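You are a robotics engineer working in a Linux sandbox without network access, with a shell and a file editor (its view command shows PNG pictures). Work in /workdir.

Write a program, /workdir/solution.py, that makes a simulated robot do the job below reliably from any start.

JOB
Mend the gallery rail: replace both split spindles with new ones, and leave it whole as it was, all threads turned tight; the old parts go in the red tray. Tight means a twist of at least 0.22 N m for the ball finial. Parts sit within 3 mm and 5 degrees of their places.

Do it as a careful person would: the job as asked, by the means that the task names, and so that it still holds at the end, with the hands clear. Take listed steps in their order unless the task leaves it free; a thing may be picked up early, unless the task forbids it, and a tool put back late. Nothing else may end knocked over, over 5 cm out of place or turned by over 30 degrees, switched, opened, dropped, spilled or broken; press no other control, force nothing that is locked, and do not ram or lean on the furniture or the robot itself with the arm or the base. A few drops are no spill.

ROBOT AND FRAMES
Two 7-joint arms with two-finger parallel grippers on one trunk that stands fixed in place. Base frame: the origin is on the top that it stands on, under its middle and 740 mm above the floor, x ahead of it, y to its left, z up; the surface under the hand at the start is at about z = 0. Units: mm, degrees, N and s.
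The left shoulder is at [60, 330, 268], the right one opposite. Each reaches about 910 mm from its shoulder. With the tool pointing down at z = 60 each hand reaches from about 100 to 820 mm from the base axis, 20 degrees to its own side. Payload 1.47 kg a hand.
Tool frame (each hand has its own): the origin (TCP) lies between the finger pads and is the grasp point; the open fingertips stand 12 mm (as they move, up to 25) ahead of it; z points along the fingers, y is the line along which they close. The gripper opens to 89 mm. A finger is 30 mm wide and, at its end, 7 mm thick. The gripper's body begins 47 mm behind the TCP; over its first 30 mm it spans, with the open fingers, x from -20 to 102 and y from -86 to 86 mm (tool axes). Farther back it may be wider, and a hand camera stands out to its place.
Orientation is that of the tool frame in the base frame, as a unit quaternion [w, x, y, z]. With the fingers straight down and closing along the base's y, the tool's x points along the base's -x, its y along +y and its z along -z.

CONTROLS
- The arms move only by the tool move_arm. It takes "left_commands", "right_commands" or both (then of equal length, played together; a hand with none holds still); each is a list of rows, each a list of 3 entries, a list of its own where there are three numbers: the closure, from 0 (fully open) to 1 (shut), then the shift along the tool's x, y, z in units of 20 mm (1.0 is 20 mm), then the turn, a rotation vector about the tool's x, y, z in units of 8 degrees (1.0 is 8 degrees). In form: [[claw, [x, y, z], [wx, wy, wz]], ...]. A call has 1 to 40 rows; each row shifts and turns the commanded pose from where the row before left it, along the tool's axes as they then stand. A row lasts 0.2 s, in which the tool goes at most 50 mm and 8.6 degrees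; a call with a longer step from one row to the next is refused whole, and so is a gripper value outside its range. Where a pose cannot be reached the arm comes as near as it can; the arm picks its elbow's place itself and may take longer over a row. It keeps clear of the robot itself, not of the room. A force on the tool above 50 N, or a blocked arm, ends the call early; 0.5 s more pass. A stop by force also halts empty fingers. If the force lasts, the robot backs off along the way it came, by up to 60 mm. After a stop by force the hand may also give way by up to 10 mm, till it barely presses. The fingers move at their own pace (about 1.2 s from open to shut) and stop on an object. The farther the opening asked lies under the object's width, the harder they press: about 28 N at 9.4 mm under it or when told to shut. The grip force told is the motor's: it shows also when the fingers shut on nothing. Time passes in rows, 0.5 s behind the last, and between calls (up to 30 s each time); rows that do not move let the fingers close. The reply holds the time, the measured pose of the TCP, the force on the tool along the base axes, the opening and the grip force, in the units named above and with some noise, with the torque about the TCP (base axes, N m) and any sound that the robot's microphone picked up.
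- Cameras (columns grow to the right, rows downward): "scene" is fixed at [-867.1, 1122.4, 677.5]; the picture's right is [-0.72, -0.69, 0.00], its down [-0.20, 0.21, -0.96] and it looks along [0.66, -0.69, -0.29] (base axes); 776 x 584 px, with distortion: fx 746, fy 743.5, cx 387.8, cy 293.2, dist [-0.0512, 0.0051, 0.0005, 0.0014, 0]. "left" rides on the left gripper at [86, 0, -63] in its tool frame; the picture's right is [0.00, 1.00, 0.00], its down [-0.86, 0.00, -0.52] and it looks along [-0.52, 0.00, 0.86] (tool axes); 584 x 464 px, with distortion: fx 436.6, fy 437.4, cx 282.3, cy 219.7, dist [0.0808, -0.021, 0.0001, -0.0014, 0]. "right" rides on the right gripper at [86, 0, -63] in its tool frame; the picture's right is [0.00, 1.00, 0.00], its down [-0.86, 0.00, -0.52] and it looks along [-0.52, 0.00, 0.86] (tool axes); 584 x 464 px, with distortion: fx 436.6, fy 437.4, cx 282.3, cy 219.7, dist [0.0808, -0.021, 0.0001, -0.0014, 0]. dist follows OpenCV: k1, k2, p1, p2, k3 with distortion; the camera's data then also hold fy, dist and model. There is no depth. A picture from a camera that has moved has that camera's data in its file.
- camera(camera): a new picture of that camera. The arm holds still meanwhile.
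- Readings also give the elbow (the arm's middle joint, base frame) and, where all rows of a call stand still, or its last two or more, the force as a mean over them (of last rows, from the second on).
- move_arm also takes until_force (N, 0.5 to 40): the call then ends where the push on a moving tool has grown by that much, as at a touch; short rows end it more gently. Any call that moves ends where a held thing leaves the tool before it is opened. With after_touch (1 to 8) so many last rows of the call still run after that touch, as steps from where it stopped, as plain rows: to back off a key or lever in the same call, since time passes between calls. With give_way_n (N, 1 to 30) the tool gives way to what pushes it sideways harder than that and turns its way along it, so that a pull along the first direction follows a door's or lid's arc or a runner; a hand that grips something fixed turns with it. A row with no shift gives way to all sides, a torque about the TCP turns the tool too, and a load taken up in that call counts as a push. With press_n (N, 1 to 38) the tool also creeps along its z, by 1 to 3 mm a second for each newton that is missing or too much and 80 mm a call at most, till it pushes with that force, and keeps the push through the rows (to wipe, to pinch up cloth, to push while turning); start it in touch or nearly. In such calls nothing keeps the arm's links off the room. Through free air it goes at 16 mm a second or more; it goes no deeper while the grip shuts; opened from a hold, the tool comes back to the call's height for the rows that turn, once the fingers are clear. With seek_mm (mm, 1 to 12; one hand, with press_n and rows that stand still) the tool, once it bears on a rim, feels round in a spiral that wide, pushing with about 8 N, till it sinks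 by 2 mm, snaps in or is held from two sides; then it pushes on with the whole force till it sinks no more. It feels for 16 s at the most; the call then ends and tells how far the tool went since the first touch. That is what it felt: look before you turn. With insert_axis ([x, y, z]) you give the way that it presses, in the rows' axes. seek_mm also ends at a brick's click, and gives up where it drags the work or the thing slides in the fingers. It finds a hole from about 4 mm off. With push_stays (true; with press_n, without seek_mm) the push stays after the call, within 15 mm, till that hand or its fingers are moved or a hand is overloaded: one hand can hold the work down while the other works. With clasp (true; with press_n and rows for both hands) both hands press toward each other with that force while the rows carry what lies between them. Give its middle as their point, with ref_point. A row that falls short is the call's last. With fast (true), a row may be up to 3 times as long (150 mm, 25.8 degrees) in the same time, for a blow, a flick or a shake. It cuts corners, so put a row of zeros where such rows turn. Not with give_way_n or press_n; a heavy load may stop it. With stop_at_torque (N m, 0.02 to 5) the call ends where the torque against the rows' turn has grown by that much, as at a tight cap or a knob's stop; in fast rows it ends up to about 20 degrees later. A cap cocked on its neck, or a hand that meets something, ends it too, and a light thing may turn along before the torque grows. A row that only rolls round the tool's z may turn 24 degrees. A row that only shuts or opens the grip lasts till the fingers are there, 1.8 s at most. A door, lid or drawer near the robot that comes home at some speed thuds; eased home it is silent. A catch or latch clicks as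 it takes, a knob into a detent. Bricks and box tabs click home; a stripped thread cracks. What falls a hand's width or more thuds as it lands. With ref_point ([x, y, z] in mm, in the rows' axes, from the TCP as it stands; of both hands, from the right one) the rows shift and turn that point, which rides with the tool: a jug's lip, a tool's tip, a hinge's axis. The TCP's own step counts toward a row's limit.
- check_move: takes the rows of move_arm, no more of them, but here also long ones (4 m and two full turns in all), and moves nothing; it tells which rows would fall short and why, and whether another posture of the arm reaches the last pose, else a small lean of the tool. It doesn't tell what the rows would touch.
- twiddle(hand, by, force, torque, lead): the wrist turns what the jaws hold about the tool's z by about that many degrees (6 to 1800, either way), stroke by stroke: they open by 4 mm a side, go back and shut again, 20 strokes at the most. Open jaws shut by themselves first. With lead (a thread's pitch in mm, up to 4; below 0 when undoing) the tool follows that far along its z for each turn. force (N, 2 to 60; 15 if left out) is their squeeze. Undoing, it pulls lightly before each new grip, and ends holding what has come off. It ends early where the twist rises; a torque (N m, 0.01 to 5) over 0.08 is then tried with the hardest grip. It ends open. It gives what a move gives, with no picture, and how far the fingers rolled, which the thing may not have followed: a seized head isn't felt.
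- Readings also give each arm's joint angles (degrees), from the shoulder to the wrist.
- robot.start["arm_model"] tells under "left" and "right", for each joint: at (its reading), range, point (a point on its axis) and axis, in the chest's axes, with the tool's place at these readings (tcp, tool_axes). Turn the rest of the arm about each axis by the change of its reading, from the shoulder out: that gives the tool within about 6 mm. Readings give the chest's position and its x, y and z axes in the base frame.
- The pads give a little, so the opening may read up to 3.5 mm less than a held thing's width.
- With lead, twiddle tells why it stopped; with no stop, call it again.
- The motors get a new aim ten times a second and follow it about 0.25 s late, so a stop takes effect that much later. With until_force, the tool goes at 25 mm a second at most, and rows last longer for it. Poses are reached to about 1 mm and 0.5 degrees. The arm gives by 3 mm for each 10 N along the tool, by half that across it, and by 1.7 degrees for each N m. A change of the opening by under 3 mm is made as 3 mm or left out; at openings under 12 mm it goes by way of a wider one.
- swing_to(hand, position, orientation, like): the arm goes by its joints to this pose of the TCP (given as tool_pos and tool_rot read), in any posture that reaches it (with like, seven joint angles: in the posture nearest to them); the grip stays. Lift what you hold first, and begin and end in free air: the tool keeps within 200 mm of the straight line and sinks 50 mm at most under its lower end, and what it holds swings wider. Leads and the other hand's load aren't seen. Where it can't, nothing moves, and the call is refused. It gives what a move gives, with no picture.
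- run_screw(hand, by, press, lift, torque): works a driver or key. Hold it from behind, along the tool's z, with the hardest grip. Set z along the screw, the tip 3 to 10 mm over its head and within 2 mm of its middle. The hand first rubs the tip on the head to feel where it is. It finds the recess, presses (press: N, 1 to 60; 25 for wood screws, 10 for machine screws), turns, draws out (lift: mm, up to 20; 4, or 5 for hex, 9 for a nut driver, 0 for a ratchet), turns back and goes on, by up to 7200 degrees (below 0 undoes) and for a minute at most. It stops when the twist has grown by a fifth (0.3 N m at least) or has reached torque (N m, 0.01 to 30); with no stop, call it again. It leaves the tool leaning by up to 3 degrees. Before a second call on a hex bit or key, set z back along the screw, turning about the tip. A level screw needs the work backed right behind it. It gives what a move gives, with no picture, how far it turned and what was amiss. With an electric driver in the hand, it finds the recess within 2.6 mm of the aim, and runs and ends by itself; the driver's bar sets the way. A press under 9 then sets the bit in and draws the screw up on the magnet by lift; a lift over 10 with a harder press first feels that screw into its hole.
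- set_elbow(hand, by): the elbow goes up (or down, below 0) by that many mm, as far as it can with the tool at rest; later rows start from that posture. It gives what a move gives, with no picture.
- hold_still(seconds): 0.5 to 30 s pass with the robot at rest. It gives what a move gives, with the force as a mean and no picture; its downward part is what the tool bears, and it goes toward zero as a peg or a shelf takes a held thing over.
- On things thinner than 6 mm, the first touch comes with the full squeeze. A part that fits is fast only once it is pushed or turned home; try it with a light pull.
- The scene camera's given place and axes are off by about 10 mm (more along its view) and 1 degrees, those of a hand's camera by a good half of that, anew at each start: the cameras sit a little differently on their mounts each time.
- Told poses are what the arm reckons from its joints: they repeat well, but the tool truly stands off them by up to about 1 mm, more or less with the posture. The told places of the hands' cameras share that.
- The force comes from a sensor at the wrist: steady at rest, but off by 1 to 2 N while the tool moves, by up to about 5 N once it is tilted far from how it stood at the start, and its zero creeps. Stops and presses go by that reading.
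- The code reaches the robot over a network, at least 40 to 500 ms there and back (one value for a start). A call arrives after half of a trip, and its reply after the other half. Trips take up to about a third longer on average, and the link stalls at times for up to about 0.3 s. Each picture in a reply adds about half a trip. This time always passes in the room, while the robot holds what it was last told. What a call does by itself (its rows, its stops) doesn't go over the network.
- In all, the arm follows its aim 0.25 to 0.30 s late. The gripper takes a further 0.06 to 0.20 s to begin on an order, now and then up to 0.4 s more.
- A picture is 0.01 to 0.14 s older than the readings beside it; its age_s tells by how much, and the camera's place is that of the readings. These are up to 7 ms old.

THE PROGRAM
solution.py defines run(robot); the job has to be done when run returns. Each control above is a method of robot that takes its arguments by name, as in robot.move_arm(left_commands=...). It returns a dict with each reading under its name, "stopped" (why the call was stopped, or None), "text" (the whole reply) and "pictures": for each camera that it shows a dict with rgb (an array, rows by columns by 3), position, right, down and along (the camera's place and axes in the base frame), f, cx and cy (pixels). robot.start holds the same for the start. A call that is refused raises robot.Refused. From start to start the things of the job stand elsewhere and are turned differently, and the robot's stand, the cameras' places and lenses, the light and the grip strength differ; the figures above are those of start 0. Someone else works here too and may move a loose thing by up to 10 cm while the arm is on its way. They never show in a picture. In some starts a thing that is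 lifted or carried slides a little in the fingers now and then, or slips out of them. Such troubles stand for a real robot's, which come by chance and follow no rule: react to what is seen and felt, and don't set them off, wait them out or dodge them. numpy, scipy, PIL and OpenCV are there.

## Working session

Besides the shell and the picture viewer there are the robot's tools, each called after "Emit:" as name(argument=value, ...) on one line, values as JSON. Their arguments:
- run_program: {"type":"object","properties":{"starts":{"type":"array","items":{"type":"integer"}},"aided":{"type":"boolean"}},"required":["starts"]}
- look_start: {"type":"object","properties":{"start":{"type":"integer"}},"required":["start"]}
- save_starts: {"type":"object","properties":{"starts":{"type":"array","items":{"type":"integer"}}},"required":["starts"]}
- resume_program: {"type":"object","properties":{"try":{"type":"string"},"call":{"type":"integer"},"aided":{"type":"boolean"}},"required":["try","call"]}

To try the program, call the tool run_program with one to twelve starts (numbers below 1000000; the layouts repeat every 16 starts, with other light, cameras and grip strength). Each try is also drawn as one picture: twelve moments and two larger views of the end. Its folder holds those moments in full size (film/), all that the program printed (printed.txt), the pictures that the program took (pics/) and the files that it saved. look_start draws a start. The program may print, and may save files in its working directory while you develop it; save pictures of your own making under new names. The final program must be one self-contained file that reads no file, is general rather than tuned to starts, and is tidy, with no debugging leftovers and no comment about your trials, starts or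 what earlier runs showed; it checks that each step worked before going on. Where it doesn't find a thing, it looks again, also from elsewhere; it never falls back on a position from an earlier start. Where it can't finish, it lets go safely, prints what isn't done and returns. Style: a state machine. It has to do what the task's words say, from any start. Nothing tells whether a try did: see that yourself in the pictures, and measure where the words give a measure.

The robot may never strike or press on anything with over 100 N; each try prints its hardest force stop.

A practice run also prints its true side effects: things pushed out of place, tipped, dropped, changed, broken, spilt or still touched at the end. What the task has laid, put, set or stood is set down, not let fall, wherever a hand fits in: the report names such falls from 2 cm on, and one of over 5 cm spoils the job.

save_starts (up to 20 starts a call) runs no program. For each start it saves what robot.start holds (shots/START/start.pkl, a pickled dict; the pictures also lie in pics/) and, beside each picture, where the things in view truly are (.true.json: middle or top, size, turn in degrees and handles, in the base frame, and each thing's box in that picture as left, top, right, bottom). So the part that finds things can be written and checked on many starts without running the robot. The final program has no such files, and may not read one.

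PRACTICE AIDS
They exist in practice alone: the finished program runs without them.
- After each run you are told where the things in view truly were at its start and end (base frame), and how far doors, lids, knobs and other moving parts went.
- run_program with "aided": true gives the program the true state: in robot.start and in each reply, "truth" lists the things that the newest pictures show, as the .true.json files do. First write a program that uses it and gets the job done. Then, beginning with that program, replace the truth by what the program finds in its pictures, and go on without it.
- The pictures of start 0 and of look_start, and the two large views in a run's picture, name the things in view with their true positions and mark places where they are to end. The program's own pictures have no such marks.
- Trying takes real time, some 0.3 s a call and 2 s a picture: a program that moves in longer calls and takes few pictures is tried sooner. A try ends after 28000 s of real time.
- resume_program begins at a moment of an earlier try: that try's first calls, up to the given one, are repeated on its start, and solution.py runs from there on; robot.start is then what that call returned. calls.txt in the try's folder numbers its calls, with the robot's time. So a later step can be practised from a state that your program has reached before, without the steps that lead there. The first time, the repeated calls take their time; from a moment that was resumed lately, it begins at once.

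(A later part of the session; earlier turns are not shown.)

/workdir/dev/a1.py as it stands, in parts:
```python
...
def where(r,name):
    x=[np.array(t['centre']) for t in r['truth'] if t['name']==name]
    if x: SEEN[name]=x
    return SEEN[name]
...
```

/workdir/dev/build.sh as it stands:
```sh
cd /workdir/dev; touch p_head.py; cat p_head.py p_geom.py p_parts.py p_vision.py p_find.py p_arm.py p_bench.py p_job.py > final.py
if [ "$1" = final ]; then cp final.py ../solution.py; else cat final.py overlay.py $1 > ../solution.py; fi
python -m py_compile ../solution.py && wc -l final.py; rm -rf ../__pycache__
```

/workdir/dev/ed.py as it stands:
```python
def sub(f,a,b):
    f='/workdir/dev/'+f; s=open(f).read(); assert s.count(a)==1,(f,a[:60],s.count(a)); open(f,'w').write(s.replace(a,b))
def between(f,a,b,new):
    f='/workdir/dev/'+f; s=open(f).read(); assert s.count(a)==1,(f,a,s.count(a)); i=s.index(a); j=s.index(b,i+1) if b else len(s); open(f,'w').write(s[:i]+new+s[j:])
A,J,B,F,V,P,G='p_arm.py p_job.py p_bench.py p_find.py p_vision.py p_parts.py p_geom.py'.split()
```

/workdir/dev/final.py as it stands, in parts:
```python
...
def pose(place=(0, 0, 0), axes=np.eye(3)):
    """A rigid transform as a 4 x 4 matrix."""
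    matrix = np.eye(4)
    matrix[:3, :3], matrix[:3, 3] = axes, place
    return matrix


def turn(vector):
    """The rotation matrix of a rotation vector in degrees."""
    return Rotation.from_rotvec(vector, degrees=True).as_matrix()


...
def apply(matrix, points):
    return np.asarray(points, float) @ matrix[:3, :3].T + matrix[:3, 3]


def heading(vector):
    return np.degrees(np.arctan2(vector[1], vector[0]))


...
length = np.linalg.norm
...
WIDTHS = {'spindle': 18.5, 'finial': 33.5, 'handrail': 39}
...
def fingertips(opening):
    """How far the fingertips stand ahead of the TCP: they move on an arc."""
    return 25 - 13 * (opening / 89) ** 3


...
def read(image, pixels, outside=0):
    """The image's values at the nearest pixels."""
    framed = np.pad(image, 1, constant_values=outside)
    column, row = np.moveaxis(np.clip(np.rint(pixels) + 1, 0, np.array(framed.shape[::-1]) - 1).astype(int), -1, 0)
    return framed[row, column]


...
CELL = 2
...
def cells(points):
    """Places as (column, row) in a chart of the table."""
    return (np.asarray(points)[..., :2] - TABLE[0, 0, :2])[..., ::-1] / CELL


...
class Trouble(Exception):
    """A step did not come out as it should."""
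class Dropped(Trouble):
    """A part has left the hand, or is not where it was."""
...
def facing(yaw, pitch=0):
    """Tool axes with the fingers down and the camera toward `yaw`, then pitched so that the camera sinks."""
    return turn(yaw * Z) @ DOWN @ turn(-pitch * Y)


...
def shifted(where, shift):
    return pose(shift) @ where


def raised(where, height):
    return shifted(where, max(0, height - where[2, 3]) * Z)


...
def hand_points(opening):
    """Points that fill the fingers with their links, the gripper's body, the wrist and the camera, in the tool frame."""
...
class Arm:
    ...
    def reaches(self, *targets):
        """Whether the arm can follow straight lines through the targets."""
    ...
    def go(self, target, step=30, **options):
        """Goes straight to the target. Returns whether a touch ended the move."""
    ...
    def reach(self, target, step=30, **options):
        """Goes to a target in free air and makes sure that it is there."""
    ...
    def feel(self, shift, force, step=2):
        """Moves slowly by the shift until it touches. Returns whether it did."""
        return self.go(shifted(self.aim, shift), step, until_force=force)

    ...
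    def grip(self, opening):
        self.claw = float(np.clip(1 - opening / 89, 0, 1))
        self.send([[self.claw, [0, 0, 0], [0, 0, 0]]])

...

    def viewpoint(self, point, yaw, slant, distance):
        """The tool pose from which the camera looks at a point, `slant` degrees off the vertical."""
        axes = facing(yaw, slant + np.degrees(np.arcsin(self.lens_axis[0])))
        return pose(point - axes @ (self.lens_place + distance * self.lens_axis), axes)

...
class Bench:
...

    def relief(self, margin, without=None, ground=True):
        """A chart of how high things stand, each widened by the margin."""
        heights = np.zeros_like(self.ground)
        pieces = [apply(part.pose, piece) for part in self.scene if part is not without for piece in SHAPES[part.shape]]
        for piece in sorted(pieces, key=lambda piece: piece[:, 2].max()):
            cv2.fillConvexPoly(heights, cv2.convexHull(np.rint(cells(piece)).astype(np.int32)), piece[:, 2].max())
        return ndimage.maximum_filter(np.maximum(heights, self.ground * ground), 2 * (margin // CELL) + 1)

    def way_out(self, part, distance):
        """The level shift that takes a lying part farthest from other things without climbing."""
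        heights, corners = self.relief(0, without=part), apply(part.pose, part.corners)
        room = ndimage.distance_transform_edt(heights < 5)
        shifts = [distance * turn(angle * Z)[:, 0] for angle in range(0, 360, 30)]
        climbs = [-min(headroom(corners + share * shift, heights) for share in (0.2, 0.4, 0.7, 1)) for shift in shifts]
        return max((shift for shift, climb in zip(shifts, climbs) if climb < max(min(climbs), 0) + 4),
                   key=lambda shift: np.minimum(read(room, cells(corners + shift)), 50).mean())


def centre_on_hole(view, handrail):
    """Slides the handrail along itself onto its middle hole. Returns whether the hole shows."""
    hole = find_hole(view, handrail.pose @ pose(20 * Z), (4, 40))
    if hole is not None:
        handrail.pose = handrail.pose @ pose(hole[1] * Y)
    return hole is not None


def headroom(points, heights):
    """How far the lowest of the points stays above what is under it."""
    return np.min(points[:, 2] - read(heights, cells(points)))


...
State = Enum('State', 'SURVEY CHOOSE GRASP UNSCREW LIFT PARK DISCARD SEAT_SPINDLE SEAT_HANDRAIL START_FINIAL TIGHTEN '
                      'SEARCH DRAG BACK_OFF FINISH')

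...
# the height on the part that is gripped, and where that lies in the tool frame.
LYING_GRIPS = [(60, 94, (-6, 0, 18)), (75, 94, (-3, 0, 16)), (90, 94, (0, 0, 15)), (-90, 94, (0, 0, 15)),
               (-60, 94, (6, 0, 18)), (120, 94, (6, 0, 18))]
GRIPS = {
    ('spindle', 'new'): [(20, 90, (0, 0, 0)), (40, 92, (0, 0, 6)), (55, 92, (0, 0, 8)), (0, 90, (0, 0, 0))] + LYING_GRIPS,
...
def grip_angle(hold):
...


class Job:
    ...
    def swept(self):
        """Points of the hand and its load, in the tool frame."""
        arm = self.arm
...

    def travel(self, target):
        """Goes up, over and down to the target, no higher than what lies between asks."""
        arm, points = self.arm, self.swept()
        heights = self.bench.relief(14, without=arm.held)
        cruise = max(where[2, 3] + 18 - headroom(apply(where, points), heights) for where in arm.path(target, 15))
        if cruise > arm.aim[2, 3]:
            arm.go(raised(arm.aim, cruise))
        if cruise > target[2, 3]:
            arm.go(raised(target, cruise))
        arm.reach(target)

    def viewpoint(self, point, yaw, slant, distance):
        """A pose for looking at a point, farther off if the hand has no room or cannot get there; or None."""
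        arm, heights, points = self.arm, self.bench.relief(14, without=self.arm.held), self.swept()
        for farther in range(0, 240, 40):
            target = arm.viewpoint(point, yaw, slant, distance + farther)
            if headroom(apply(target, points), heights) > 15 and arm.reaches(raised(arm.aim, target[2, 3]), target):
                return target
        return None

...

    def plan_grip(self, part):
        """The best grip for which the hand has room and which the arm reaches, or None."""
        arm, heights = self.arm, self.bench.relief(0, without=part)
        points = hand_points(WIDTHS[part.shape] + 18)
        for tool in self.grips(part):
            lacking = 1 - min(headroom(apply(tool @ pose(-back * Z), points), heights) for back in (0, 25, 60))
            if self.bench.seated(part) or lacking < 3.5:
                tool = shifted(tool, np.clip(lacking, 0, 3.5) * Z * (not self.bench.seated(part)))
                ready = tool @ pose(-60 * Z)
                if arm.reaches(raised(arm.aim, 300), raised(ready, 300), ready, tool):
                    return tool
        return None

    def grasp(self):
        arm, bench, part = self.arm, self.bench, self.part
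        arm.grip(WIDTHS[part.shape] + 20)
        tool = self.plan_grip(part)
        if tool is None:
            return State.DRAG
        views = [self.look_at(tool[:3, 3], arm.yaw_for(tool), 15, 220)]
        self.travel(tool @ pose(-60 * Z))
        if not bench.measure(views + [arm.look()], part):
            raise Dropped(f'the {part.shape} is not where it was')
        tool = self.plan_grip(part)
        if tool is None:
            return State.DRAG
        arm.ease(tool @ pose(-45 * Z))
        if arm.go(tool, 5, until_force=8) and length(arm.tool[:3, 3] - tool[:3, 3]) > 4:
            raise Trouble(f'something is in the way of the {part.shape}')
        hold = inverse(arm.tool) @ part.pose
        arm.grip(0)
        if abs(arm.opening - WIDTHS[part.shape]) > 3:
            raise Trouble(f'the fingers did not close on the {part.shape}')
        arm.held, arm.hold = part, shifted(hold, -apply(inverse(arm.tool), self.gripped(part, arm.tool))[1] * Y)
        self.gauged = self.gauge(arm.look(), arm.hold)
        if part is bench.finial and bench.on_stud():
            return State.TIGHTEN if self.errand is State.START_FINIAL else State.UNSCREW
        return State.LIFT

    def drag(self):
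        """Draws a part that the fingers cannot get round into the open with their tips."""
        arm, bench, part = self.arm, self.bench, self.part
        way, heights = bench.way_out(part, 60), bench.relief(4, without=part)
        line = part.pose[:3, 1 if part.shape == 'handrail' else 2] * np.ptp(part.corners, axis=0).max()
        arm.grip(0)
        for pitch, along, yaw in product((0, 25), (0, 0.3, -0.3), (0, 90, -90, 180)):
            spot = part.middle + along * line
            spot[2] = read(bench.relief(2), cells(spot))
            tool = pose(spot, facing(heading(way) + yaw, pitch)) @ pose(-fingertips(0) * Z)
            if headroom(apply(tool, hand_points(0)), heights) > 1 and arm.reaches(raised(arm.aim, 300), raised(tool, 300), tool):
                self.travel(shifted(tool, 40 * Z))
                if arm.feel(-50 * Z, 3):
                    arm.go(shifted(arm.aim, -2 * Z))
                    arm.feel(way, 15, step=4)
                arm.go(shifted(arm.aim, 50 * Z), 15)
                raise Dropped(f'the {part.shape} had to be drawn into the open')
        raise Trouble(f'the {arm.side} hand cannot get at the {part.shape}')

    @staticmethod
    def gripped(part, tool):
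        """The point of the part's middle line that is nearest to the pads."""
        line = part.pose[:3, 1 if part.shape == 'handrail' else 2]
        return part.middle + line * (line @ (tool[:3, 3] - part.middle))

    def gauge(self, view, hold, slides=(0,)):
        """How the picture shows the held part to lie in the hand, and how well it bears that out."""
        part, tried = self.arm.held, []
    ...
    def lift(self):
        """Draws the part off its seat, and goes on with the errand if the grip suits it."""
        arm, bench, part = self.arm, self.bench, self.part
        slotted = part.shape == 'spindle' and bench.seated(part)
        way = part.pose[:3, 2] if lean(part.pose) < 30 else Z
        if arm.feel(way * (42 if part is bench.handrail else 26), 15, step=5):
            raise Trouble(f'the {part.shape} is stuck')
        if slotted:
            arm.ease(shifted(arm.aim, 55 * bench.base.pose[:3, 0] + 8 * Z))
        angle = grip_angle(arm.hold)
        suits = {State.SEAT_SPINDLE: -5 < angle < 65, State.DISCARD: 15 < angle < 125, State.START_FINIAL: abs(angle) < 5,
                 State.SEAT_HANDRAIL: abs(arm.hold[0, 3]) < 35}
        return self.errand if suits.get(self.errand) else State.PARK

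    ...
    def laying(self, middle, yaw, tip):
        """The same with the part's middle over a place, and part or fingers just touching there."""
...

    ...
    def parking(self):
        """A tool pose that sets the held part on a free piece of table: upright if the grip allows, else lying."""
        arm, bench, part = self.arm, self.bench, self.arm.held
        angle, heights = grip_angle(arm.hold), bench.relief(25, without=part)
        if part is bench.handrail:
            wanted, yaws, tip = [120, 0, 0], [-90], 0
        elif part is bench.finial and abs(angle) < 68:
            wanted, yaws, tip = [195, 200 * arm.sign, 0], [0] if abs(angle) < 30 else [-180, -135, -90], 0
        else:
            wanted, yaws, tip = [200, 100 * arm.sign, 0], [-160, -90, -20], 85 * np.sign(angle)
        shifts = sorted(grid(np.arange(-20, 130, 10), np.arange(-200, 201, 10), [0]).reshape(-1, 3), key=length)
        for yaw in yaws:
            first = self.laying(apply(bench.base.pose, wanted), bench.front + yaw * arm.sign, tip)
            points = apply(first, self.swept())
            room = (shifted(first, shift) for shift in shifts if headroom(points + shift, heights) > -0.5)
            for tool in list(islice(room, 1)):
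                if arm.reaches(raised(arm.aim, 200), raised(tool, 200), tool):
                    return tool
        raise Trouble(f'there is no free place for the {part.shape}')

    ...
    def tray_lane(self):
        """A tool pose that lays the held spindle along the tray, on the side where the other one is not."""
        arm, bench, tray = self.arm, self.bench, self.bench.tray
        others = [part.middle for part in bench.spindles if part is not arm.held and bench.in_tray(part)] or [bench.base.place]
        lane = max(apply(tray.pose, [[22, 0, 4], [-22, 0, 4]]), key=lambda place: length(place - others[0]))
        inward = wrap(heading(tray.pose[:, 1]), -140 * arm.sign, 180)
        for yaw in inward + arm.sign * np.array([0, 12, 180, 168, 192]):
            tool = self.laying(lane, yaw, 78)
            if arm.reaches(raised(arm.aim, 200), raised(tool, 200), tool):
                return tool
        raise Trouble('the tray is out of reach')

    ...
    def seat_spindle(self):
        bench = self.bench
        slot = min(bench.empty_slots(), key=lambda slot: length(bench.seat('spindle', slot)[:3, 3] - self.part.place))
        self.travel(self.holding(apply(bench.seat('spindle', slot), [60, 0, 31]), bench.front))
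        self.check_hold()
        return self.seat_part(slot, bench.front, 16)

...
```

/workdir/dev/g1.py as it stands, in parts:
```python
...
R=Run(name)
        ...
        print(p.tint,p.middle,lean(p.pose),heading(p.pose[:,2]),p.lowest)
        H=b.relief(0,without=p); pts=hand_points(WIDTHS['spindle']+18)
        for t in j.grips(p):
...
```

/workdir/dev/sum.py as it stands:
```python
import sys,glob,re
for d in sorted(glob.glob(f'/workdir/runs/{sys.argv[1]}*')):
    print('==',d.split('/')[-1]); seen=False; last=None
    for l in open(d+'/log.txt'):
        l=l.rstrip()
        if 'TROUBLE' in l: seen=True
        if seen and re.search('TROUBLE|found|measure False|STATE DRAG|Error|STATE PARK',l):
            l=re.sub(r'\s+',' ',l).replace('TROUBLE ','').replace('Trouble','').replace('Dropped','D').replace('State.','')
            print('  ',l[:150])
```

View /workdir/view/m.png

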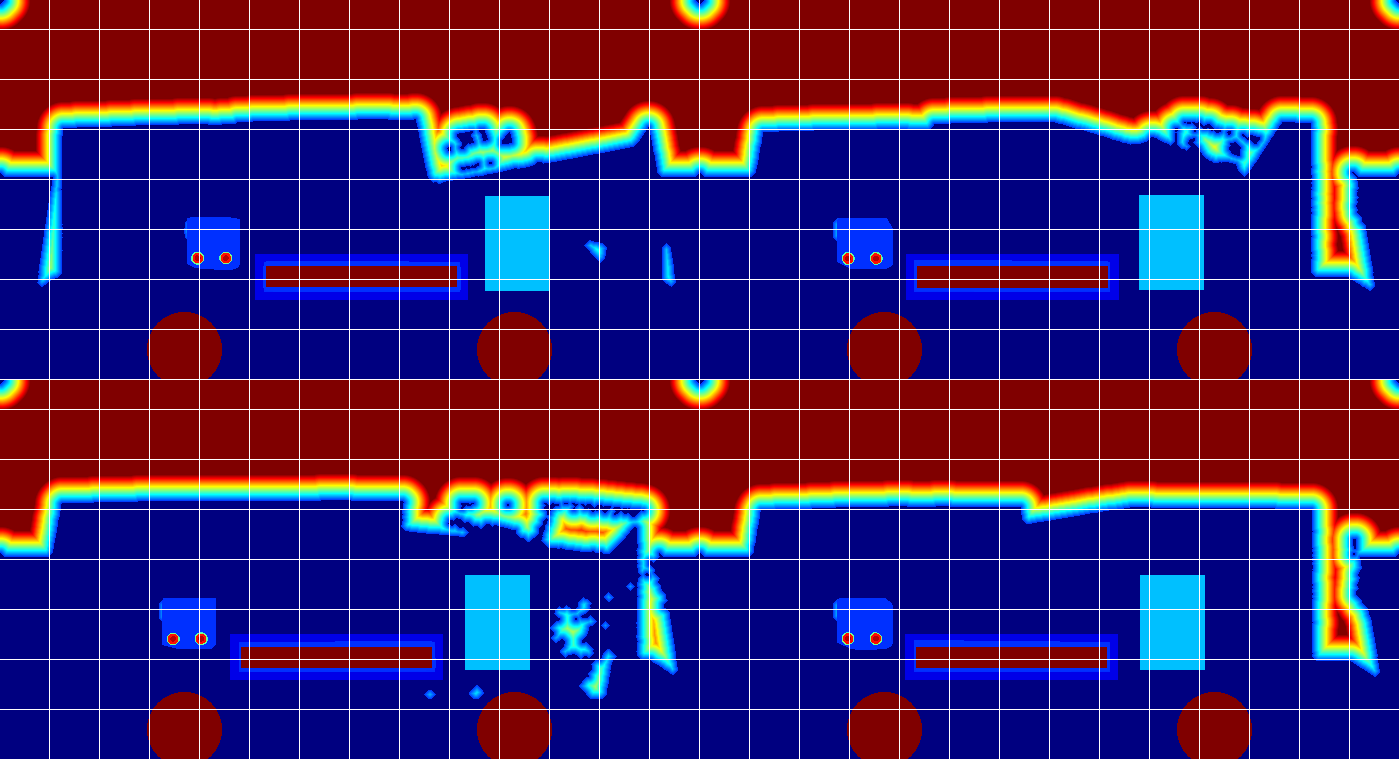

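```bash
cd /workdir; awk '/INJECT new/{f=1} f' runs/018_start22/log.txt | cut -c1-190 | grep -v -e " look " -e " rail " | sed -n '150,205p'; grep -n -e "gauge" runs/018_start22/log.txt | tail -4
```

```text
[991] STATE LIFT ('spindle', 'new') State.SEAT_SPINDLE
[994]    move l [315.7 231.8  51.1] yaw 100 pitch -1 F [-1.2 -0.3  0. ] o 18.4 q4,7 165.0 92.0 {'until_force': 15} 
[994]    TRUE turned[309, 269, 36] y-168 t92 ball f[443, -28, 16] y-116 t87
[994] STATE PARK ('spindle', 'new') State.SEAT_SPINDLE
[995]    move l [316.1 231.9  71.8] yaw 100 pitch -1 F [-1.  -0.4  0.2] o 18.4 q4,7 165.0 92.0  
[995]    TRUE turned[310, 269, 57] y-168 t92
[1002]    move l [437.4 298.4  70.6] yaw -160 pitch 5 F [-1.5 -0.3  0.6] o 18.4 q4,7 151.0 -152.0  
[1002]    TRUE turned[404, 286, 52] y-73 t86
[1003]    move l [436.9 297.3  63.9] yaw -160 pitch 5 F [-1.  -0.1  0.5] o 18.4 q4,7 151.0 -151.0  
[1003]    TRUE turned[403, 285, 46] y-73 t86
[1003]  gauge 0.85 [93.4  0.4 14. ] angle 91.5
[1003]  hold [93.9 -0.5 16.9] angle 90.0 spindle/new mid=[403.3 284.9  44. ] lean=85.3 ERR=[ 0.3 -0.1 -2. ] t86
[1006]    move l [438.1 297.8  47. ] yaw -160 pitch 5 F [-0.5  0.3  2.4] o 18.0 q4,7 152.0 -150.0 {'until_force': 8} 
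[1006]    TRUE turned[404, 286, 30] y-72 t88
[1009]    move l [436.7 297.   26.4] yaw -160 pitch 5 F [-1.7 -0.5  1.6] o 18.4 q4,7 152.0 -146.0 {'until_force': 3} stopped in row 13 (left hand): the force on the tool changed by as much a
[1009]    TRUE turned[403, 286, 18] y-60 t101 handra[322, 77, 10] y-107 t0
[1010]    move l [436.7 297.1  26.3] yaw -160 pitch 5 F [-1.1 -0.3  0.4] o 38.2 q4,7 152.0 -146.0  
[1010]    TRUE turned[403, 287, 11] y-71 t92
[1012]    move l [437.  297.6  76.7] yaw -160 pitch 5 F [-1.1  0.   0.5] o 38.2 q4,7 151.0 -153.0  
[1012]  measure True spindle/new mid=[402.1 287.3  12.2] lean=93.4 ERR=[-0.9  0.3  1.2] t92 cover 0.99
[1012] STATE CHOOSE ('spindle', 'new') State.SEAT_SPINDLE
[1018]    move l [336.3 150.9 253.8] yaw 15 pitch 17 F [-1.2  0.2  0.6] o 38.2 q4,7 128.0 23.0  
[1021]    move l [335.8  -0.5 252.9] yaw -15 pitch 17 F [-0.9 -0.6  0.5] o 38.2 q4,7 108.0 34.0  
[1021] STATE GRASP ('spindle', 'new') State.SEAT_SPINDLE
[1023]    move l [335.8  -0.3 253. ] yaw -15 pitch 17 F [-1.2 -0.2  0.2] o 38.2 q4,7 108.0 34.0  
[1029]    move l [448.3 300.1 155.1] yaw -164 pitch -16 F [-1.8 -0.3  0.5] o 38.2 q4,7 126.0 -164.0  
[1030]    move l [459.1 304.1  83.8] yaw -163 pitch -18 F [-1.5 -0.5  0.5] o 38.2 q4,7 126.0 -164.0  
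[1030]  measure True spindle/new mid=[402.4 287.6   9.6] lean=91.3 ERR=[-0.6  0.6 -1.4] t92 cover 0.99
[1033]    move l [451.5 302.5  70.9] yaw -164 pitch -16 F [-1.5  0.1  1.2] o 38.2 q4,7 130.0 -164.0 {'until_force': 8} 
[1035]    move l [440.3 299.7  27.5] yaw -164 pitch -16 F [-1.   0.1  0.9] o 38.2 q4,7 133.0 -163.0 {'until_force': 8} 
[1037]    move l [440.6 299.6  28.5] yaw -164 pitch -16 F [-0.6 -0.1  3.2] o 18.4 q4,7 133.0 -163.0  
[1037]  gauge 0.85 [88.4 -0.8 40.7] angle 77.1
[1037] STATE LIFT ('spindle', 'new') State.SEAT_SPINDLE
[1039]    move l [439.8 299.1  53.3] yaw -164 pitch -16 F [-1.3 -0.2  0.5] o 18.4 q4,7 133.0 -163.0 {'until_force': 15} 
[1039]    TRUE turned[401, 287, 36] y-70 t92
[1039] STATE PARK ('spindle', 'new') State.SEAT_SPINDLE
[1040]    move l [439.8 299.2  55.2] yaw -164 pitch -16 F [-1.5 -0.2  0.5] o 18.4 q4,7 133.0 -163.0  
[1040]    TRUE turned[401, 287, 38] y-70 t92
[1042]    move l [439.  297.9  66.9] yaw -160 pitch -10 F [-1.5 -0.3  0.2] o 18.4 q4,7 139.0 -159.0  
[1042]  gauge 0.86 [88.3 -0.8 40.4] angle 77.1
[1042]  hold [88.  -0.3 42.8] angle 75.2 spindle/new mid=[403.7 284.9  44.7] lean=84.9 ERR=[-0.3 -0.1 -1.3] t86
[1044]    move l [439.8 298.2  48.5] yaw -160 pitch -10 F [-1.3  0.2  1.2] o 18.4 q4,7 139.0 -159.0 {'until_force': 8} 
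[1044]    TRUE turned[404, 285, 27] y-73 t86
[1047]    move l [439.6 297.8  33. ] yaw -160 pitch -10 F [-1.3 -0.4  0.7] o 18.4 q4,7 139.0 -158.0 {'until_force': 3} stopped in row 11 (left hand): the force on the tool changed by as much
[1047]    TRUE turned[404, 285, 13] y-72 t88 handra[322, 74, 10] y-107 t0
[1048]    move l [439.7 297.8  33. ] yaw -160 pitch -10 F [-1.  -0.2  0.8] o 38.5 q4,7 139.0 -158.0  
[1048]    TRUE turned[405, 285, 11] y-68 t92
[1050]    move l [439.2 298.   83.5] yaw -160 pitch -10 F [-1.7 -0.2  0.7] o 38.5 q4,7 138.0 -160.0  
[1050]  measure True spindle/new mid=[404.8 285.8  12.5] lean=94.0 ERR=[-0.2  0.8  1.5] t92 cover 0.99
[1050] STATE CHOOSE ('spindle', 'new') State.SEAT_SPINDLE
[1056]    move l [335.2 152.2 255.5] yaw 15 pitch 17 F [-1.1 -0.3  0.7] o 38.5 q4,7 129.0 23.0  
[1057]    move l [336.9 151.2 253.2] yaw 15 pitch 17 F [-1.4 -0.2  0.9] o 38.5 q4,7 128.0 23.0  
[1060]    move l [336.2   0.4 252.6] yaw -15 pitch 17 F [-1.3 -0.2  0.6] o 38.5 q4,7 107.0 34.0  
[1060] STATE GRASP ('spindle', 'new') State.SEAT_SPINDLE
[1062]    move l [336.2   0.3 252.6] yaw -15 pitch 17 F [-1.5 -0.1  0.6] o 38.5 q4,7 107.0 34.0  
[1069]    move l [450.3 301.2 154.6] yaw -160 pitch -16 F [-1.5 -0.6  0.8] o 38.5 q4,7 125.0 -162.0  
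1773:[2385]  gauge 0.85 [87.4 -0.  40.3] angle 76.9
1780:[2390]  gauge 0.87 [87.2 -0.7 40.2] angle 76.6
1805:[2424]  gauge 0.81 [87.2  1.8 40.7] angle 76.8
1812:[2428]  gauge 0.86 [87.2  1.  40.6] angle 76.9
```

```bash
cd /workdir; python - <<'E'
exec(open('dev/ed.py').read())
import re
for f in (J,B):
    s=open('dev/'+f).read()
    s=s.replace("relief(14, without=arm.held)","relief(14, arm.held)").replace("relief(14, without=self.arm.held)","relief(14, self.arm.held)").replace(", without=part)",", part)")
    open('dev/'+f,'w').write(s)
sub(B,"def relief(self, margin, without=None, ground=True):","def relief(self, margin, *without, ground=True):")
sub(B,"if part is not without for piece","if part not in without for piece")
between(B,"    def way_out(","\n\ndef centre_on_hole",'''    def ways_out(self, part, distance):
        """The level directions in which a lying part can go so far without climbing, toward open table first."""
        heights, corners = self.relief(0, part), apply(part.pose, part.corners)
        room = np.minimum(CELL * ndimage.distance_transform_edt(heights < 5), 60)
        ways = [turn(angle * Z)[:, 0] for angle in range(0, 360, 30)]
        climbs = [-min(headroom(corners + share * distance * way, heights) for share in (0.2, 0.4, 0.7, 1)) for way in ways]
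        return sorted((way for way, climb in zip(ways, climbs) if climb < max(min(climbs), 0) + 4),
                      key=lambda way: -read(room, cells(corners + distance * way)).mean())
''')
between(J,"LYING_GRIPS = ","GRIPS = {",'''LYING_GRIPS = [(60, 94, (-6, 0, 18)), (75, 94, (-3, 0, 16)), (90, 94, (0, 0, 15)), (-90, 94, (0, 0, 15)), (90, 43, (0, 0, 14)),
               (-90, 43, (0, 0, 14)), (-60, 94, (6, 0, 18)), (120, 94, (6, 0, 18)), (60, 43, (-6, 0, 17)), (120, 43, (6, 0, 17)),
               (90, 12, (0, 0, 14)), (-90, 12, (0, 0, 14)), (120, 14, (6, 0, 17))]
''')
between(J,"    def travel(self","    def viewpoint(",'''    def travel(self, target):
        """Goes up, over and down to the target, no higher than what lies between asks."""
        arm, points, heights = self.arm, self.swept(), self.bench.relief(14, self.arm.held)
        path = arm.path(target, 15)
        floors = np.array([where[2, 3] + 18 - headroom(apply(where, points), heights) for where in path])
        if floors.max() > arm.aim[2, 3]:
            arm.go(raised(arm.aim, floors.max()))
        if floors.max() > target[2, 3]:
            past = min(np.flatnonzero(floors > target[2, 3])[-1] + 1, len(path) - 1)
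            arm.go(raised(path[past], floors.max()))
        arm.reach(target)

''')
sub(J,'''    def plan_grip(self, part):
        """The best grip for which the hand has room and which the arm reaches, or None."""
        arm, heights = self.arm, self.bench.relief(0, part)''','''    def plan_grip(self, part, *aside):
        """The best grip for which the hand has room (with some things set aside) and which the arm reaches, or None."""
        arm, heights = self.arm, self.bench.relief(0, part, *aside)''')
s=open('dev/'+J).read().replace("State.DRAG","State.MAKE_ROOM").replace("SEARCH DRAG BACK_OFF","SEARCH MAKE_ROOM BACK_OFF"); open('dev/'+J,'w').write(s)
sub(J,"if abs(arm.opening - WIDTHS[part.shape]) > 3:","if not -3 < arm.opening - WIDTHS[part.shape] < 6:")
between(J,"    def drag(self)","    @staticmethod",'''    def make_room(self):
        """Frees a part that the fingers cannot get round: moves the handrail away, or rakes the part into the open."""
        arm, bench, part = self.arm, self.bench, self.part
        if part.shape == 'spindle' and self.plan_grip(part, bench.handrail) is not None:
            self.part, self.errand = bench.handrail, State.PARK
            return State.GRASP
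        everything, others = bench.relief(2), bench.relief(2, part)
        arm.grip(0)
        for way, pitch, yaw, behind in product(bench.ways_out(part, 50), (0, 25), (0, 90, -90, 180), range(18, 80, 6)):
            tool = pose(part.middle - behind * way, facing(heading(way) + yaw, pitch)) @ pose(-fingertips(0) * Z)
            points = apply(tool, hand_points(0))
            rise = 1.5 - min(headroom(points, everything), *(headroom(points + gone * way, others) for gone in range(0, behind + 40, 8)))
            tool = shifted(tool, rise * Z)
            if rise < 6 and arm.reaches(raised(arm.aim, 300), raised(tool, 300), tool):
                self.travel(shifted(tool, 40 * Z))
                arm.feel(-40 * Z, 3)
                arm.feel((behind + 32) * way, 8)
                arm.go(shifted(arm.aim, 50 * Z), 15)
                raise Dropped(f'the {part.shape} had to be raked into the open')
        raise Trouble(f'the {arm.side} hand cannot get at the {part.shape}')

''')
sub(J,"55 * bench.base.pose[:3, 0] + 8 * Z","75 * bench.base.pose[:3, 0] + 8 * Z")
sub(J,"""        suits = {State.SEAT_SPINDLE: -5 < angle < 65, State.DISCARD: 15 < angle < 125, State.START_FINIAL: abs(angle) < 5,
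                 State.SEAT_HANDRAIL: abs(arm.hold[0, 3]) < 35}""","""        suits = {State.SEAT_SPINDLE: -5 < angle < 65 and length(arm.hold[:3, 3]) > 80, State.DISCARD: 15 < abs(angle) < 125,
                 State.START_FINIAL: abs(angle) < 5, State.SEAT_HANDRAIL: abs(arm.hold[0, 3]) < 35}""")
sub(J,"tool = self.laying(lane, yaw, 78)","tool = self.laying(lane, yaw, 78 * np.sign(grip_angle(arm.hold)))")
sub(J,"wanted, yaws, tip = [120, 0, 0], [-90], 0","wanted, yaws, tip = [175, 20 * arm.sign, 0], [-90], 0")
sub(J,"[195, 200 * arm.sign, 0], [0] if","[200, 270 * arm.sign, 0], [0] if")
sub(J,"wanted, yaws, tip = [200, 100 * arm.sign, 0], [-160, -90, -20], 85 * np.sign(angle)","wanted, yaws, tip = [180, 340 * arm.sign, 0], np.sign(angle) * np.array([-90, -45]), 85 * np.sign(angle)")
sub(J,"np.arange(-20, 130, 10), np.arange(-200, 201, 10)","np.arange(-70, 101, 10), np.arange(-240, 241, 10)")
sub(J,"[60, 0, 31]","[75, 0, 31]")
s=open('dev/sum.py').read().replace('STATE DRAG','STATE MAKE'); open('dev/sum.py','w').write(s)
E
sed -i 's/without=p)/p)/' dev/g1.py; sh dev/build.sh inj.py; grep -n "without" dev/final.py
```

```text
1306 final.py
700:    def relief(self, margin, *without, ground=True):
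703:        pieces = [apply(part.pose, piece) for part in self.scene if part not in without for piece in SHAPES[part.shape]]
709:        """The level directions in which a lying part can go so far without climbing, toward open table first."""
```

Emit:
run_program(starts=[0,4,8,20,21,22], aided=true)

```text
start 0: the program ran to its end; ended at 939 s after 435 calls; force stops 0; side effects: none; picture: runs/019_start0/film.png
truly, at the start (base frame, mm): turned spindle middle [205.0, 140.0, 67.0], turned -90.0 degrees; turned spindle middle [242.0, 303.0, 65.0], turned -90.0 degrees; turned spindle middle [205.0, 30.0, 67.0], turned -90.0 degrees; turned spindle middle [242.0, 247.0, 65.0], turned -90.0 degrees; turned spindle middle [205.0, -135.0, 67.0], turned -90.0 degrees; turned spindle middle [205.0, -190.0, 67.0], turned -90.0 degrees; handrail middle [205.0, -25.0, 122.0], turned -90.0 degrees; ball finial middle [205.0, -25.0, 157.0], turned -90.0 degrees; split spindle middle [205.0, 85.0, 67.0], turned -90.0 degrees; split spindle middle [205.0, -80.0, 67.0], turned -90.0 degrees; rail leaflet middle [522.0, -345.0, 133.0], turned -79.0 degrees; gallery rail base middle [205.0, -25.0, 72.0], turned -90.0 degrees; red tray middle [275.0, -345.0, 20.0], turned -90.0 degrees
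truly, at the end (base frame, mm): turned spindle middle [206.0, 140.0, 67.0], turned -90.0 degrees; turned spindle middle [242.0, 303.0, 65.0], turned -90.0 degrees; turned spindle middle [206.0, 30.0, 67.0], turned -90.0 degrees; turned spindle middle [268.0, 166.0, 11.0], turned 179.0 degrees; turned spindle middle [206.0, -135.0, 67.0], turned -90.0 degrees; turned spindle middle [206.0, -190.0, 67.0], turned -90.0 degrees; handrail middle [342.0, -5.0, 10.0], turned -90.0 degrees; ball finial middle [405.0, 246.0, 25.0], turned -91.0 degrees; split spindle middle [280.0, -327.0, 15.0], turned 90.0 degrees; split spindle middle [282.0, -365.0, 15.0], turned 88.0 degrees; scrap tray top [274.0, -345.0, 4.0], turned -90.0 degrees; rail leaflet middle [522.0, -345.0, 133.0], turned -79.0 degrees; red tray middle [274.0, -345.0, 20.0], turned -90.0 degrees
DISCARD: (injected) split at [ 311. -338.  186.]
SEAT_SPINDLE: (injected) new at [281.  86. 131.]
MAKE_ROOM: the spindle had to be raked into the open
MAKE_ROOM: the spindle had to be raked into the open
MAKE_ROOM: the left hand cannot get at the spindle
MAKE_ROOM: the left hand cannot get at the spindle
MAKE_ROOM: the left hand cannot get at the spindle
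Not done: a sound spindle is missing from the rail; the handrail is not on; the finial is not on and tight

start 4: the program ran to its end; ended at 1138 s after 610 calls; force stops 0; side effects: none; picture: runs/019_start4/film.png
truly, at the start (base frame, mm): turned spindle middle [205.0, 240.0, 67.0], turned -90.0 degrees; turned spindle middle [242.0, 403.0, 65.0], turned -90.0 degrees; turned spindle middle [205.0, 130.0, 67.0], turned -90.0 degrees; turned spindle middle [242.0, 347.0, 65.0], turned -90.0 degrees; turned spindle middle [205.0, -35.0, 67.0], turned -90.0 degrees; turned spindle middle [205.0, -90.0, 67.0], turned -90.0 degrees; handrail middle [205.0, 75.0, 122.0], turned -90.0 degrees; ball finial middle [205.0, 75.0, 157.0], turned -90.0 degrees; split spindle middle [205.0, 185.0, 67.0], turned -90.0 degrees; split spindle middle [205.0, 20.0, 67.0], turned -90.0 degrees; scrap tray top [275.0, -245.0, 4.0], turned -90.0 degrees; rail leaflet middle [551.0, -217.0, 133.0], turned -107.0 degrees; gallery rail base middle [205.0, 75.0, 72.0], turned -90.0 degrees; red tray middle [275.0, -245.0, 20.0], turned -90.0 degrees
truly, at the end (base frame, mm): turned spindle middle [206.0, 241.0, 67.0], turned -90.0 degrees; turned spindle middle [206.0, 20.0, 67.0], turned 165.0 degrees; turned spindle middle [205.0, 130.0, 67.0], turned -90.0 degrees; turned spindle middle [205.0, 186.0, 67.0], turned -90.0 degrees; turned spindle middle [205.0, -35.0, 67.0], turned -90.0 degrees; turned spindle middle [205.0, -90.0, 67.0], turned -90.0 degrees; handrail middle [205.0, 75.0, 122.0], turned -90.0 degrees; ball finial middle [206.0, 76.0, 157.0], turned -51.0 degrees; split spindle middle [282.0, -218.0, 15.0], turned 83.0 degrees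; split spindle middle [279.0, -275.0, 15.0], turned 89.0 degrees; scrap tray top [274.0, -245.0, 4.0], turned -90.0 degrees; red tray middle [274.0, -245.0, 20.0], turned -90.0 degrees
truly, parts that move: near roller conveyor number twenty-seven roller turns from 0 (shut) to 360 (open) degrees: 0 at the start, 0 to 0 on the way, 0 at the end
PARK: (injected) finial at [385. 344.  57.]
PARK: (injected) handrail at [283.  84. 186.]
DISCARD: (injected) split at [285. 136. 136.]
SEAT_SPINDLE: (injected) new at [262. 196. 130.]
SEAT_HANDRAIL: (injected) handrail at [381.  55. 187.]
The rail is mended.

start 8: the program ran to its end; ended at 1159 s after 512 calls; force stops 0; side effects: none; picture: runs/019_start8/film.png
truly, at the start (base frame, mm): turned spindle middle [205.0, 190.0, 67.0], turned -90.0 degrees; turned spindle middle [242.0, 353.0, 65.0], turned -90.0 degrees; turned spindle middle [205.0, 80.0, 67.0], turned -90.0 degrees; turned spindle middle [242.0, 297.0, 65.0], turned -90.0 degrees; turned spindle middle [205.0, -85.0, 67.0], turned -90.0 degrees; turned spindle middle [205.0, -140.0, 67.0], turned -90.0 degrees; handrail middle [205.0, 25.0, 122.0], turned -90.0 degrees; ball finial middle [205.0, 25.0, 157.0], turned -90.0 degrees; split spindle middle [205.0, 135.0, 67.0], turned -90.0 degrees; split spindle middle [205.0, -30.0, 67.0], turned -90.0 degrees; scrap tray top [275.0, -295.0, 4.0], turned -90.0 degrees; rail leaflet middle [528.0, -320.0, 133.0], turned -97.0 degrees; gallery rail base middle [205.0, 25.0, 72.0], turned -90.0 degrees; red tray middle [275.0, -295.0, 20.0], turned -90.0 degrees
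truly, at the end (base frame, mm): turned spindle middle [205.0, 190.0, 67.0], turned -90.0 degrees; turned spindle middle [205.0, -30.0, 67.0], turned 164.0 degrees; turned spindle middle [205.0, 80.0, 67.0], turned -90.0 degrees; turned spindle middle [205.0, 135.0, 67.0], turned -90.0 degrees; turned spindle middle [205.0, -85.0, 67.0], turned -90.0 degrees; turned spindle middle [205.0, -140.0, 67.0], turned -90.0 degrees; handrail middle [205.0, 25.0, 122.0], turned -90.0 degrees; ball finial middle [205.0, 25.0, 157.0], turned 61.0 degrees; split spindle middle [279.0, -281.0, 15.0], turned 90.0 degrees; split spindle middle [285.0, -327.0, 15.0], turned 91.0 degrees; scrap tray top [275.0, -295.0, 4.0], turned -90.0 degrees; rail leaflet middle [528.0, -320.0, 133.0], turned -97.0 degrees; red tray middle [275.0, -295.0, 20.0], turned -90.0 degrees
LIFT: (injected) finial at [205.  25. 195.]
SEAT_SPINDLE: (injected) new at [203. 136. 111.]
SEAT_SPINDLE: (injected) new at [270.  59. 131.]
START_FINIAL: (injected) finial at [319. 183. 188.]
The rail is mended.

start 20: the program ran to its end; ended at 2199 s after 1055 calls; force stops 0; side effects: none; picture: runs/019_start20/film.png
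truly, at the start (base frame, mm): turned spindle middle [205.0, 240.0, 67.0], turned -90.0 degrees; turned spindle middle [242.0, 403.0, 65.0], turned -90.0 degrees; turned spindle middle [205.0, 130.0, 67.0], turned -90.0 degrees; turned spindle middle [242.0, 347.0, 65.0], turned -90.0 degrees; turned spindle middle [205.0, -35.0, 67.0], turned -90.0 degrees; turned spindle middle [205.0, -90.0, 67.0], turned -90.0 degrees; handrail middle [205.0, 75.0, 122.0], turned -90.0 degrees; ball finial middle [205.0, 75.0, 157.0], turned -90.0 degrees; split spindle middle [205.0, 185.0, 67.0], turned -90.0 degrees; split spindle middle [205.0, 20.0, 67.0], turned -90.0 degrees; rail leaflet middle [551.0, -217.0, 133.0], turned -107.0 degrees; gallery rail base middle [205.0, 75.0, 72.0], turned -90.0 degrees
truly, at the end (base frame, mm): turned spindle middle [205.0, 240.0, 67.0], turned -90.0 degrees; turned spindle middle [205.0, 19.0, 67.0], turned -164.0 degrees; turned spindle middle [205.0, 129.0, 67.0], turned -90.0 degrees; turned spindle middle [204.0, 184.0, 67.0], turned -45.0 degrees; turned spindle middle [204.0, -36.0, 67.0], turned -90.0 degrees; turned spindle middle [204.0, -91.0, 67.0], turned -90.0 degrees; handrail middle [300.0, 40.0, 20.0], turned -81.0 degrees; ball finial middle [369.0, 188.0, 16.0], turned 103.0 degrees; split spindle middle [278.0, -219.0, 15.0], turned 88.0 degrees; split spindle middle [281.0, -267.0, 15.0], turned 90.0 degrees; scrap tray top [274.0, -245.0, 4.0], turned -90.0 degrees; red tray middle [274.0, -245.0, 20.0], turned -90.0 degrees
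truly, parts that move: near roller conveyor number twenty-seven roller turns from 0 (shut) to 360 (open) degrees: 0 at the start, 0 to 0 on the way, 0 at the end; near roller conveyor number twenty-six roller turns from 0 (shut) to 360 (open) degrees: 0 at the start, 0 to 0 on the way, 0 at the end
PARK: (injected) finial at [366. 293. 109.]
LIFT: (injected) handrail at [205.  74. 162.]
DISCARD: (injected) split at [ 304. -135.  140.]
SEARCH: the right arm does not reach [ 241. -321.  380.]
SEAT_SPINDLE: (injected) new at [260. 265. 131.]
SEAT_SPINDLE: (injected) new at [204. 184. 132.]
PARK: the spindle did not stay where it was put
SEAT_HANDRAIL: (injected) handrail at [234.  77. 186.]
MAKE_ROOM: the handrail had to be raked into the open
MAKE_ROOM: the handrail had to be raked into the open
MAKE_ROOM: the handrail had to be raked into the open
MAKE_ROOM: the handrail had to be raked into the open
MAKE_ROOM: the handrail had to be raked into the open
Not done: the handrail is not on; the finial is not on and tight

start 21: the program ran to its end; ended at 987 s after 447 calls; force stops 0; side effects: none; picture: runs/019_start21/film.png
truly, at the start (base frame, mm): turned spindle middle [205.0, 240.0, 67.0], turned -90.0 degrees; turned spindle middle [205.0, 130.0, 67.0], turned -90.0 degrees; turned spindle middle [205.0, -35.0, 67.0], turned -90.0 degrees; turned spindle middle [205.0, -90.0, 67.0], turned -90.0 degrees; handrail middle [205.0, 75.0, 122.0], turned -90.0 degrees; ball finial middle [205.0, 75.0, 157.0], turned -90.0 degrees; split spindle middle [205.0, 185.0, 67.0], turned -90.0 degrees; split spindle middle [205.0, 20.0, 67.0], turned -90.0 degrees; scrap tray top [275.0, -245.0, 4.0], turned -90.0 degrees; rail leaflet middle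 [556.0, -185.0, 133.0], turned -92.0 degrees; gallery rail base middle [205.0, 75.0, 72.0], turned -90.0 degrees; red tray middle [275.0, -245.0, 20.0], turned -90.0 degrees
truly, at the end (base frame, mm): turned spindle middle [204.0, 240.0, 67.0], turned -90.0 degrees; turned spindle middle [205.0, 20.0, 67.0], turned -90.0 degrees; turned spindle middle [205.0, 130.0, 67.0], turned -90.0 degrees; turned spindle middle [205.0, 185.0, 67.0], turned -90.0 degrees; turned spindle middle [205.0, -35.0, 67.0], turned -90.0 degrees; turned spindle middle [205.0, -90.0, 67.0], turned -90.0 degrees; handrail middle [204.0, 75.0, 122.0], turned -90.0 degrees; ball finial middle [205.0, 75.0, 157.0], turned -139.0 degrees; split spindle middle [280.0, -233.0, 15.0], turned 89.0 degrees; split spindle middle [284.0, -265.0, 15.0], turned 91.0 degrees; scrap tray top [275.0, -245.0, 4.0], turned -90.0 degrees; red tray middle [275.0, -245.0, 20.0], turned -90.0 degrees
truly, parts that move: near roller conveyor number twenty-seven roller turns from 0 (shut) to 360 (open) degrees: 0 at the start, 0 to 0 on the way, 0 at the end
PARK: (injected) finial at [275. 174. 193.]
PARK: (injected) handrail at [310.  87. 186.]
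MAKE_ROOM: the finial had to be raked into the open
The rail is mended.

start 22: the program ran to its end; ended at 1344 s after 735 calls; force stops 0; side effects: none; picture: runs/019_start22/film.png
truly, at the start (base frame, mm): turned spindle middle [205.0, 240.0, 67.0], turned -90.0 degrees; turned spindle middle [242.0, 403.0, 65.0], turned -90.0 degrees; turned spindle middle [205.0, 130.0, 67.0], turned -90.0 degrees; turned spindle middle [242.0, 347.0, 65.0], turned -90.0 degrees; turned spindle middle [205.0, -35.0, 67.0], turned -90.0 degrees; turned spindle middle [205.0, -90.0, 67.0], turned -90.0 degrees; handrail middle [205.0, 75.0, 122.0], turned -90.0 degrees; ball finial middle [205.0, 75.0, 157.0], turned -90.0 degrees; split spindle middle [205.0, 185.0, 67.0], turned -90.0 degrees; split spindle middle [205.0, 20.0, 67.0], turned -90.0 degrees; scrap tray top [275.0, -245.0, 4.0], turned -90.0 degrees; rail leaflet middle [598.0, -138.0, 133.0], turned -81.0 degrees; gallery rail base middle [205.0, 75.0, 72.0], turned -90.0 degrees; red tray middle [275.0, -245.0, 20.0], turned -90.0 degrees; near roller conveyor number twenty-seven roller middle [810.0, -90.0, 12.0], turned to 0.0 degrees (shut 0.0, open 360.0)
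truly, at the end (base frame, mm): turned spindle middle [204.0, 239.0, 67.0], turned -90.0 degrees; turned spindle middle [205.0, 19.0, 67.0], turned -90.0 degrees; turned spindle middle [204.0, 129.0, 67.0], turned -90.0 degrees; turned spindle middle [205.0, 184.0, 67.0], turned -90.0 degrees; turned spindle middle [205.0, -35.0, 67.0], turned -90.0 degrees; turned spindle middle [205.0, -90.0, 67.0], turned -90.0 degrees; handrail middle [405.0, 88.0, 10.0], turned -81.0 degrees; ball finial middle [555.0, 120.0, 16.0], turned 89.0 degrees; split spindle middle [284.0, -216.0, 15.0], turned 90.0 degrees; split spindle middle [279.0, -266.0, 15.0], turned 90.0 degrees; scrap tray top [275.0, -246.0, 4.0], turned -90.0 degrees; red tray middle [275.0, -246.0, 20.0], turned -90.0 degrees
truly, parts that move: near roller conveyor number twenty-seven roller turns from 0 (shut) to 360 (open) degrees: 0 at the start, 0 to 0 on the way, 0 at the end
PARK: (injected) finial at [308. 221. 188.]
SEAT_HANDRAIL: (injected) handrail at [204.  76. 187.]
SEARCH: the finial is not to be found
SEARCH: the finial is not to be found
SEARCH: the finial is not to be found
SEARCH: the finial is not to be found
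SEARCH: the finial is not to be found
Not done: the handrail is not on; the finial is not on and tight
```

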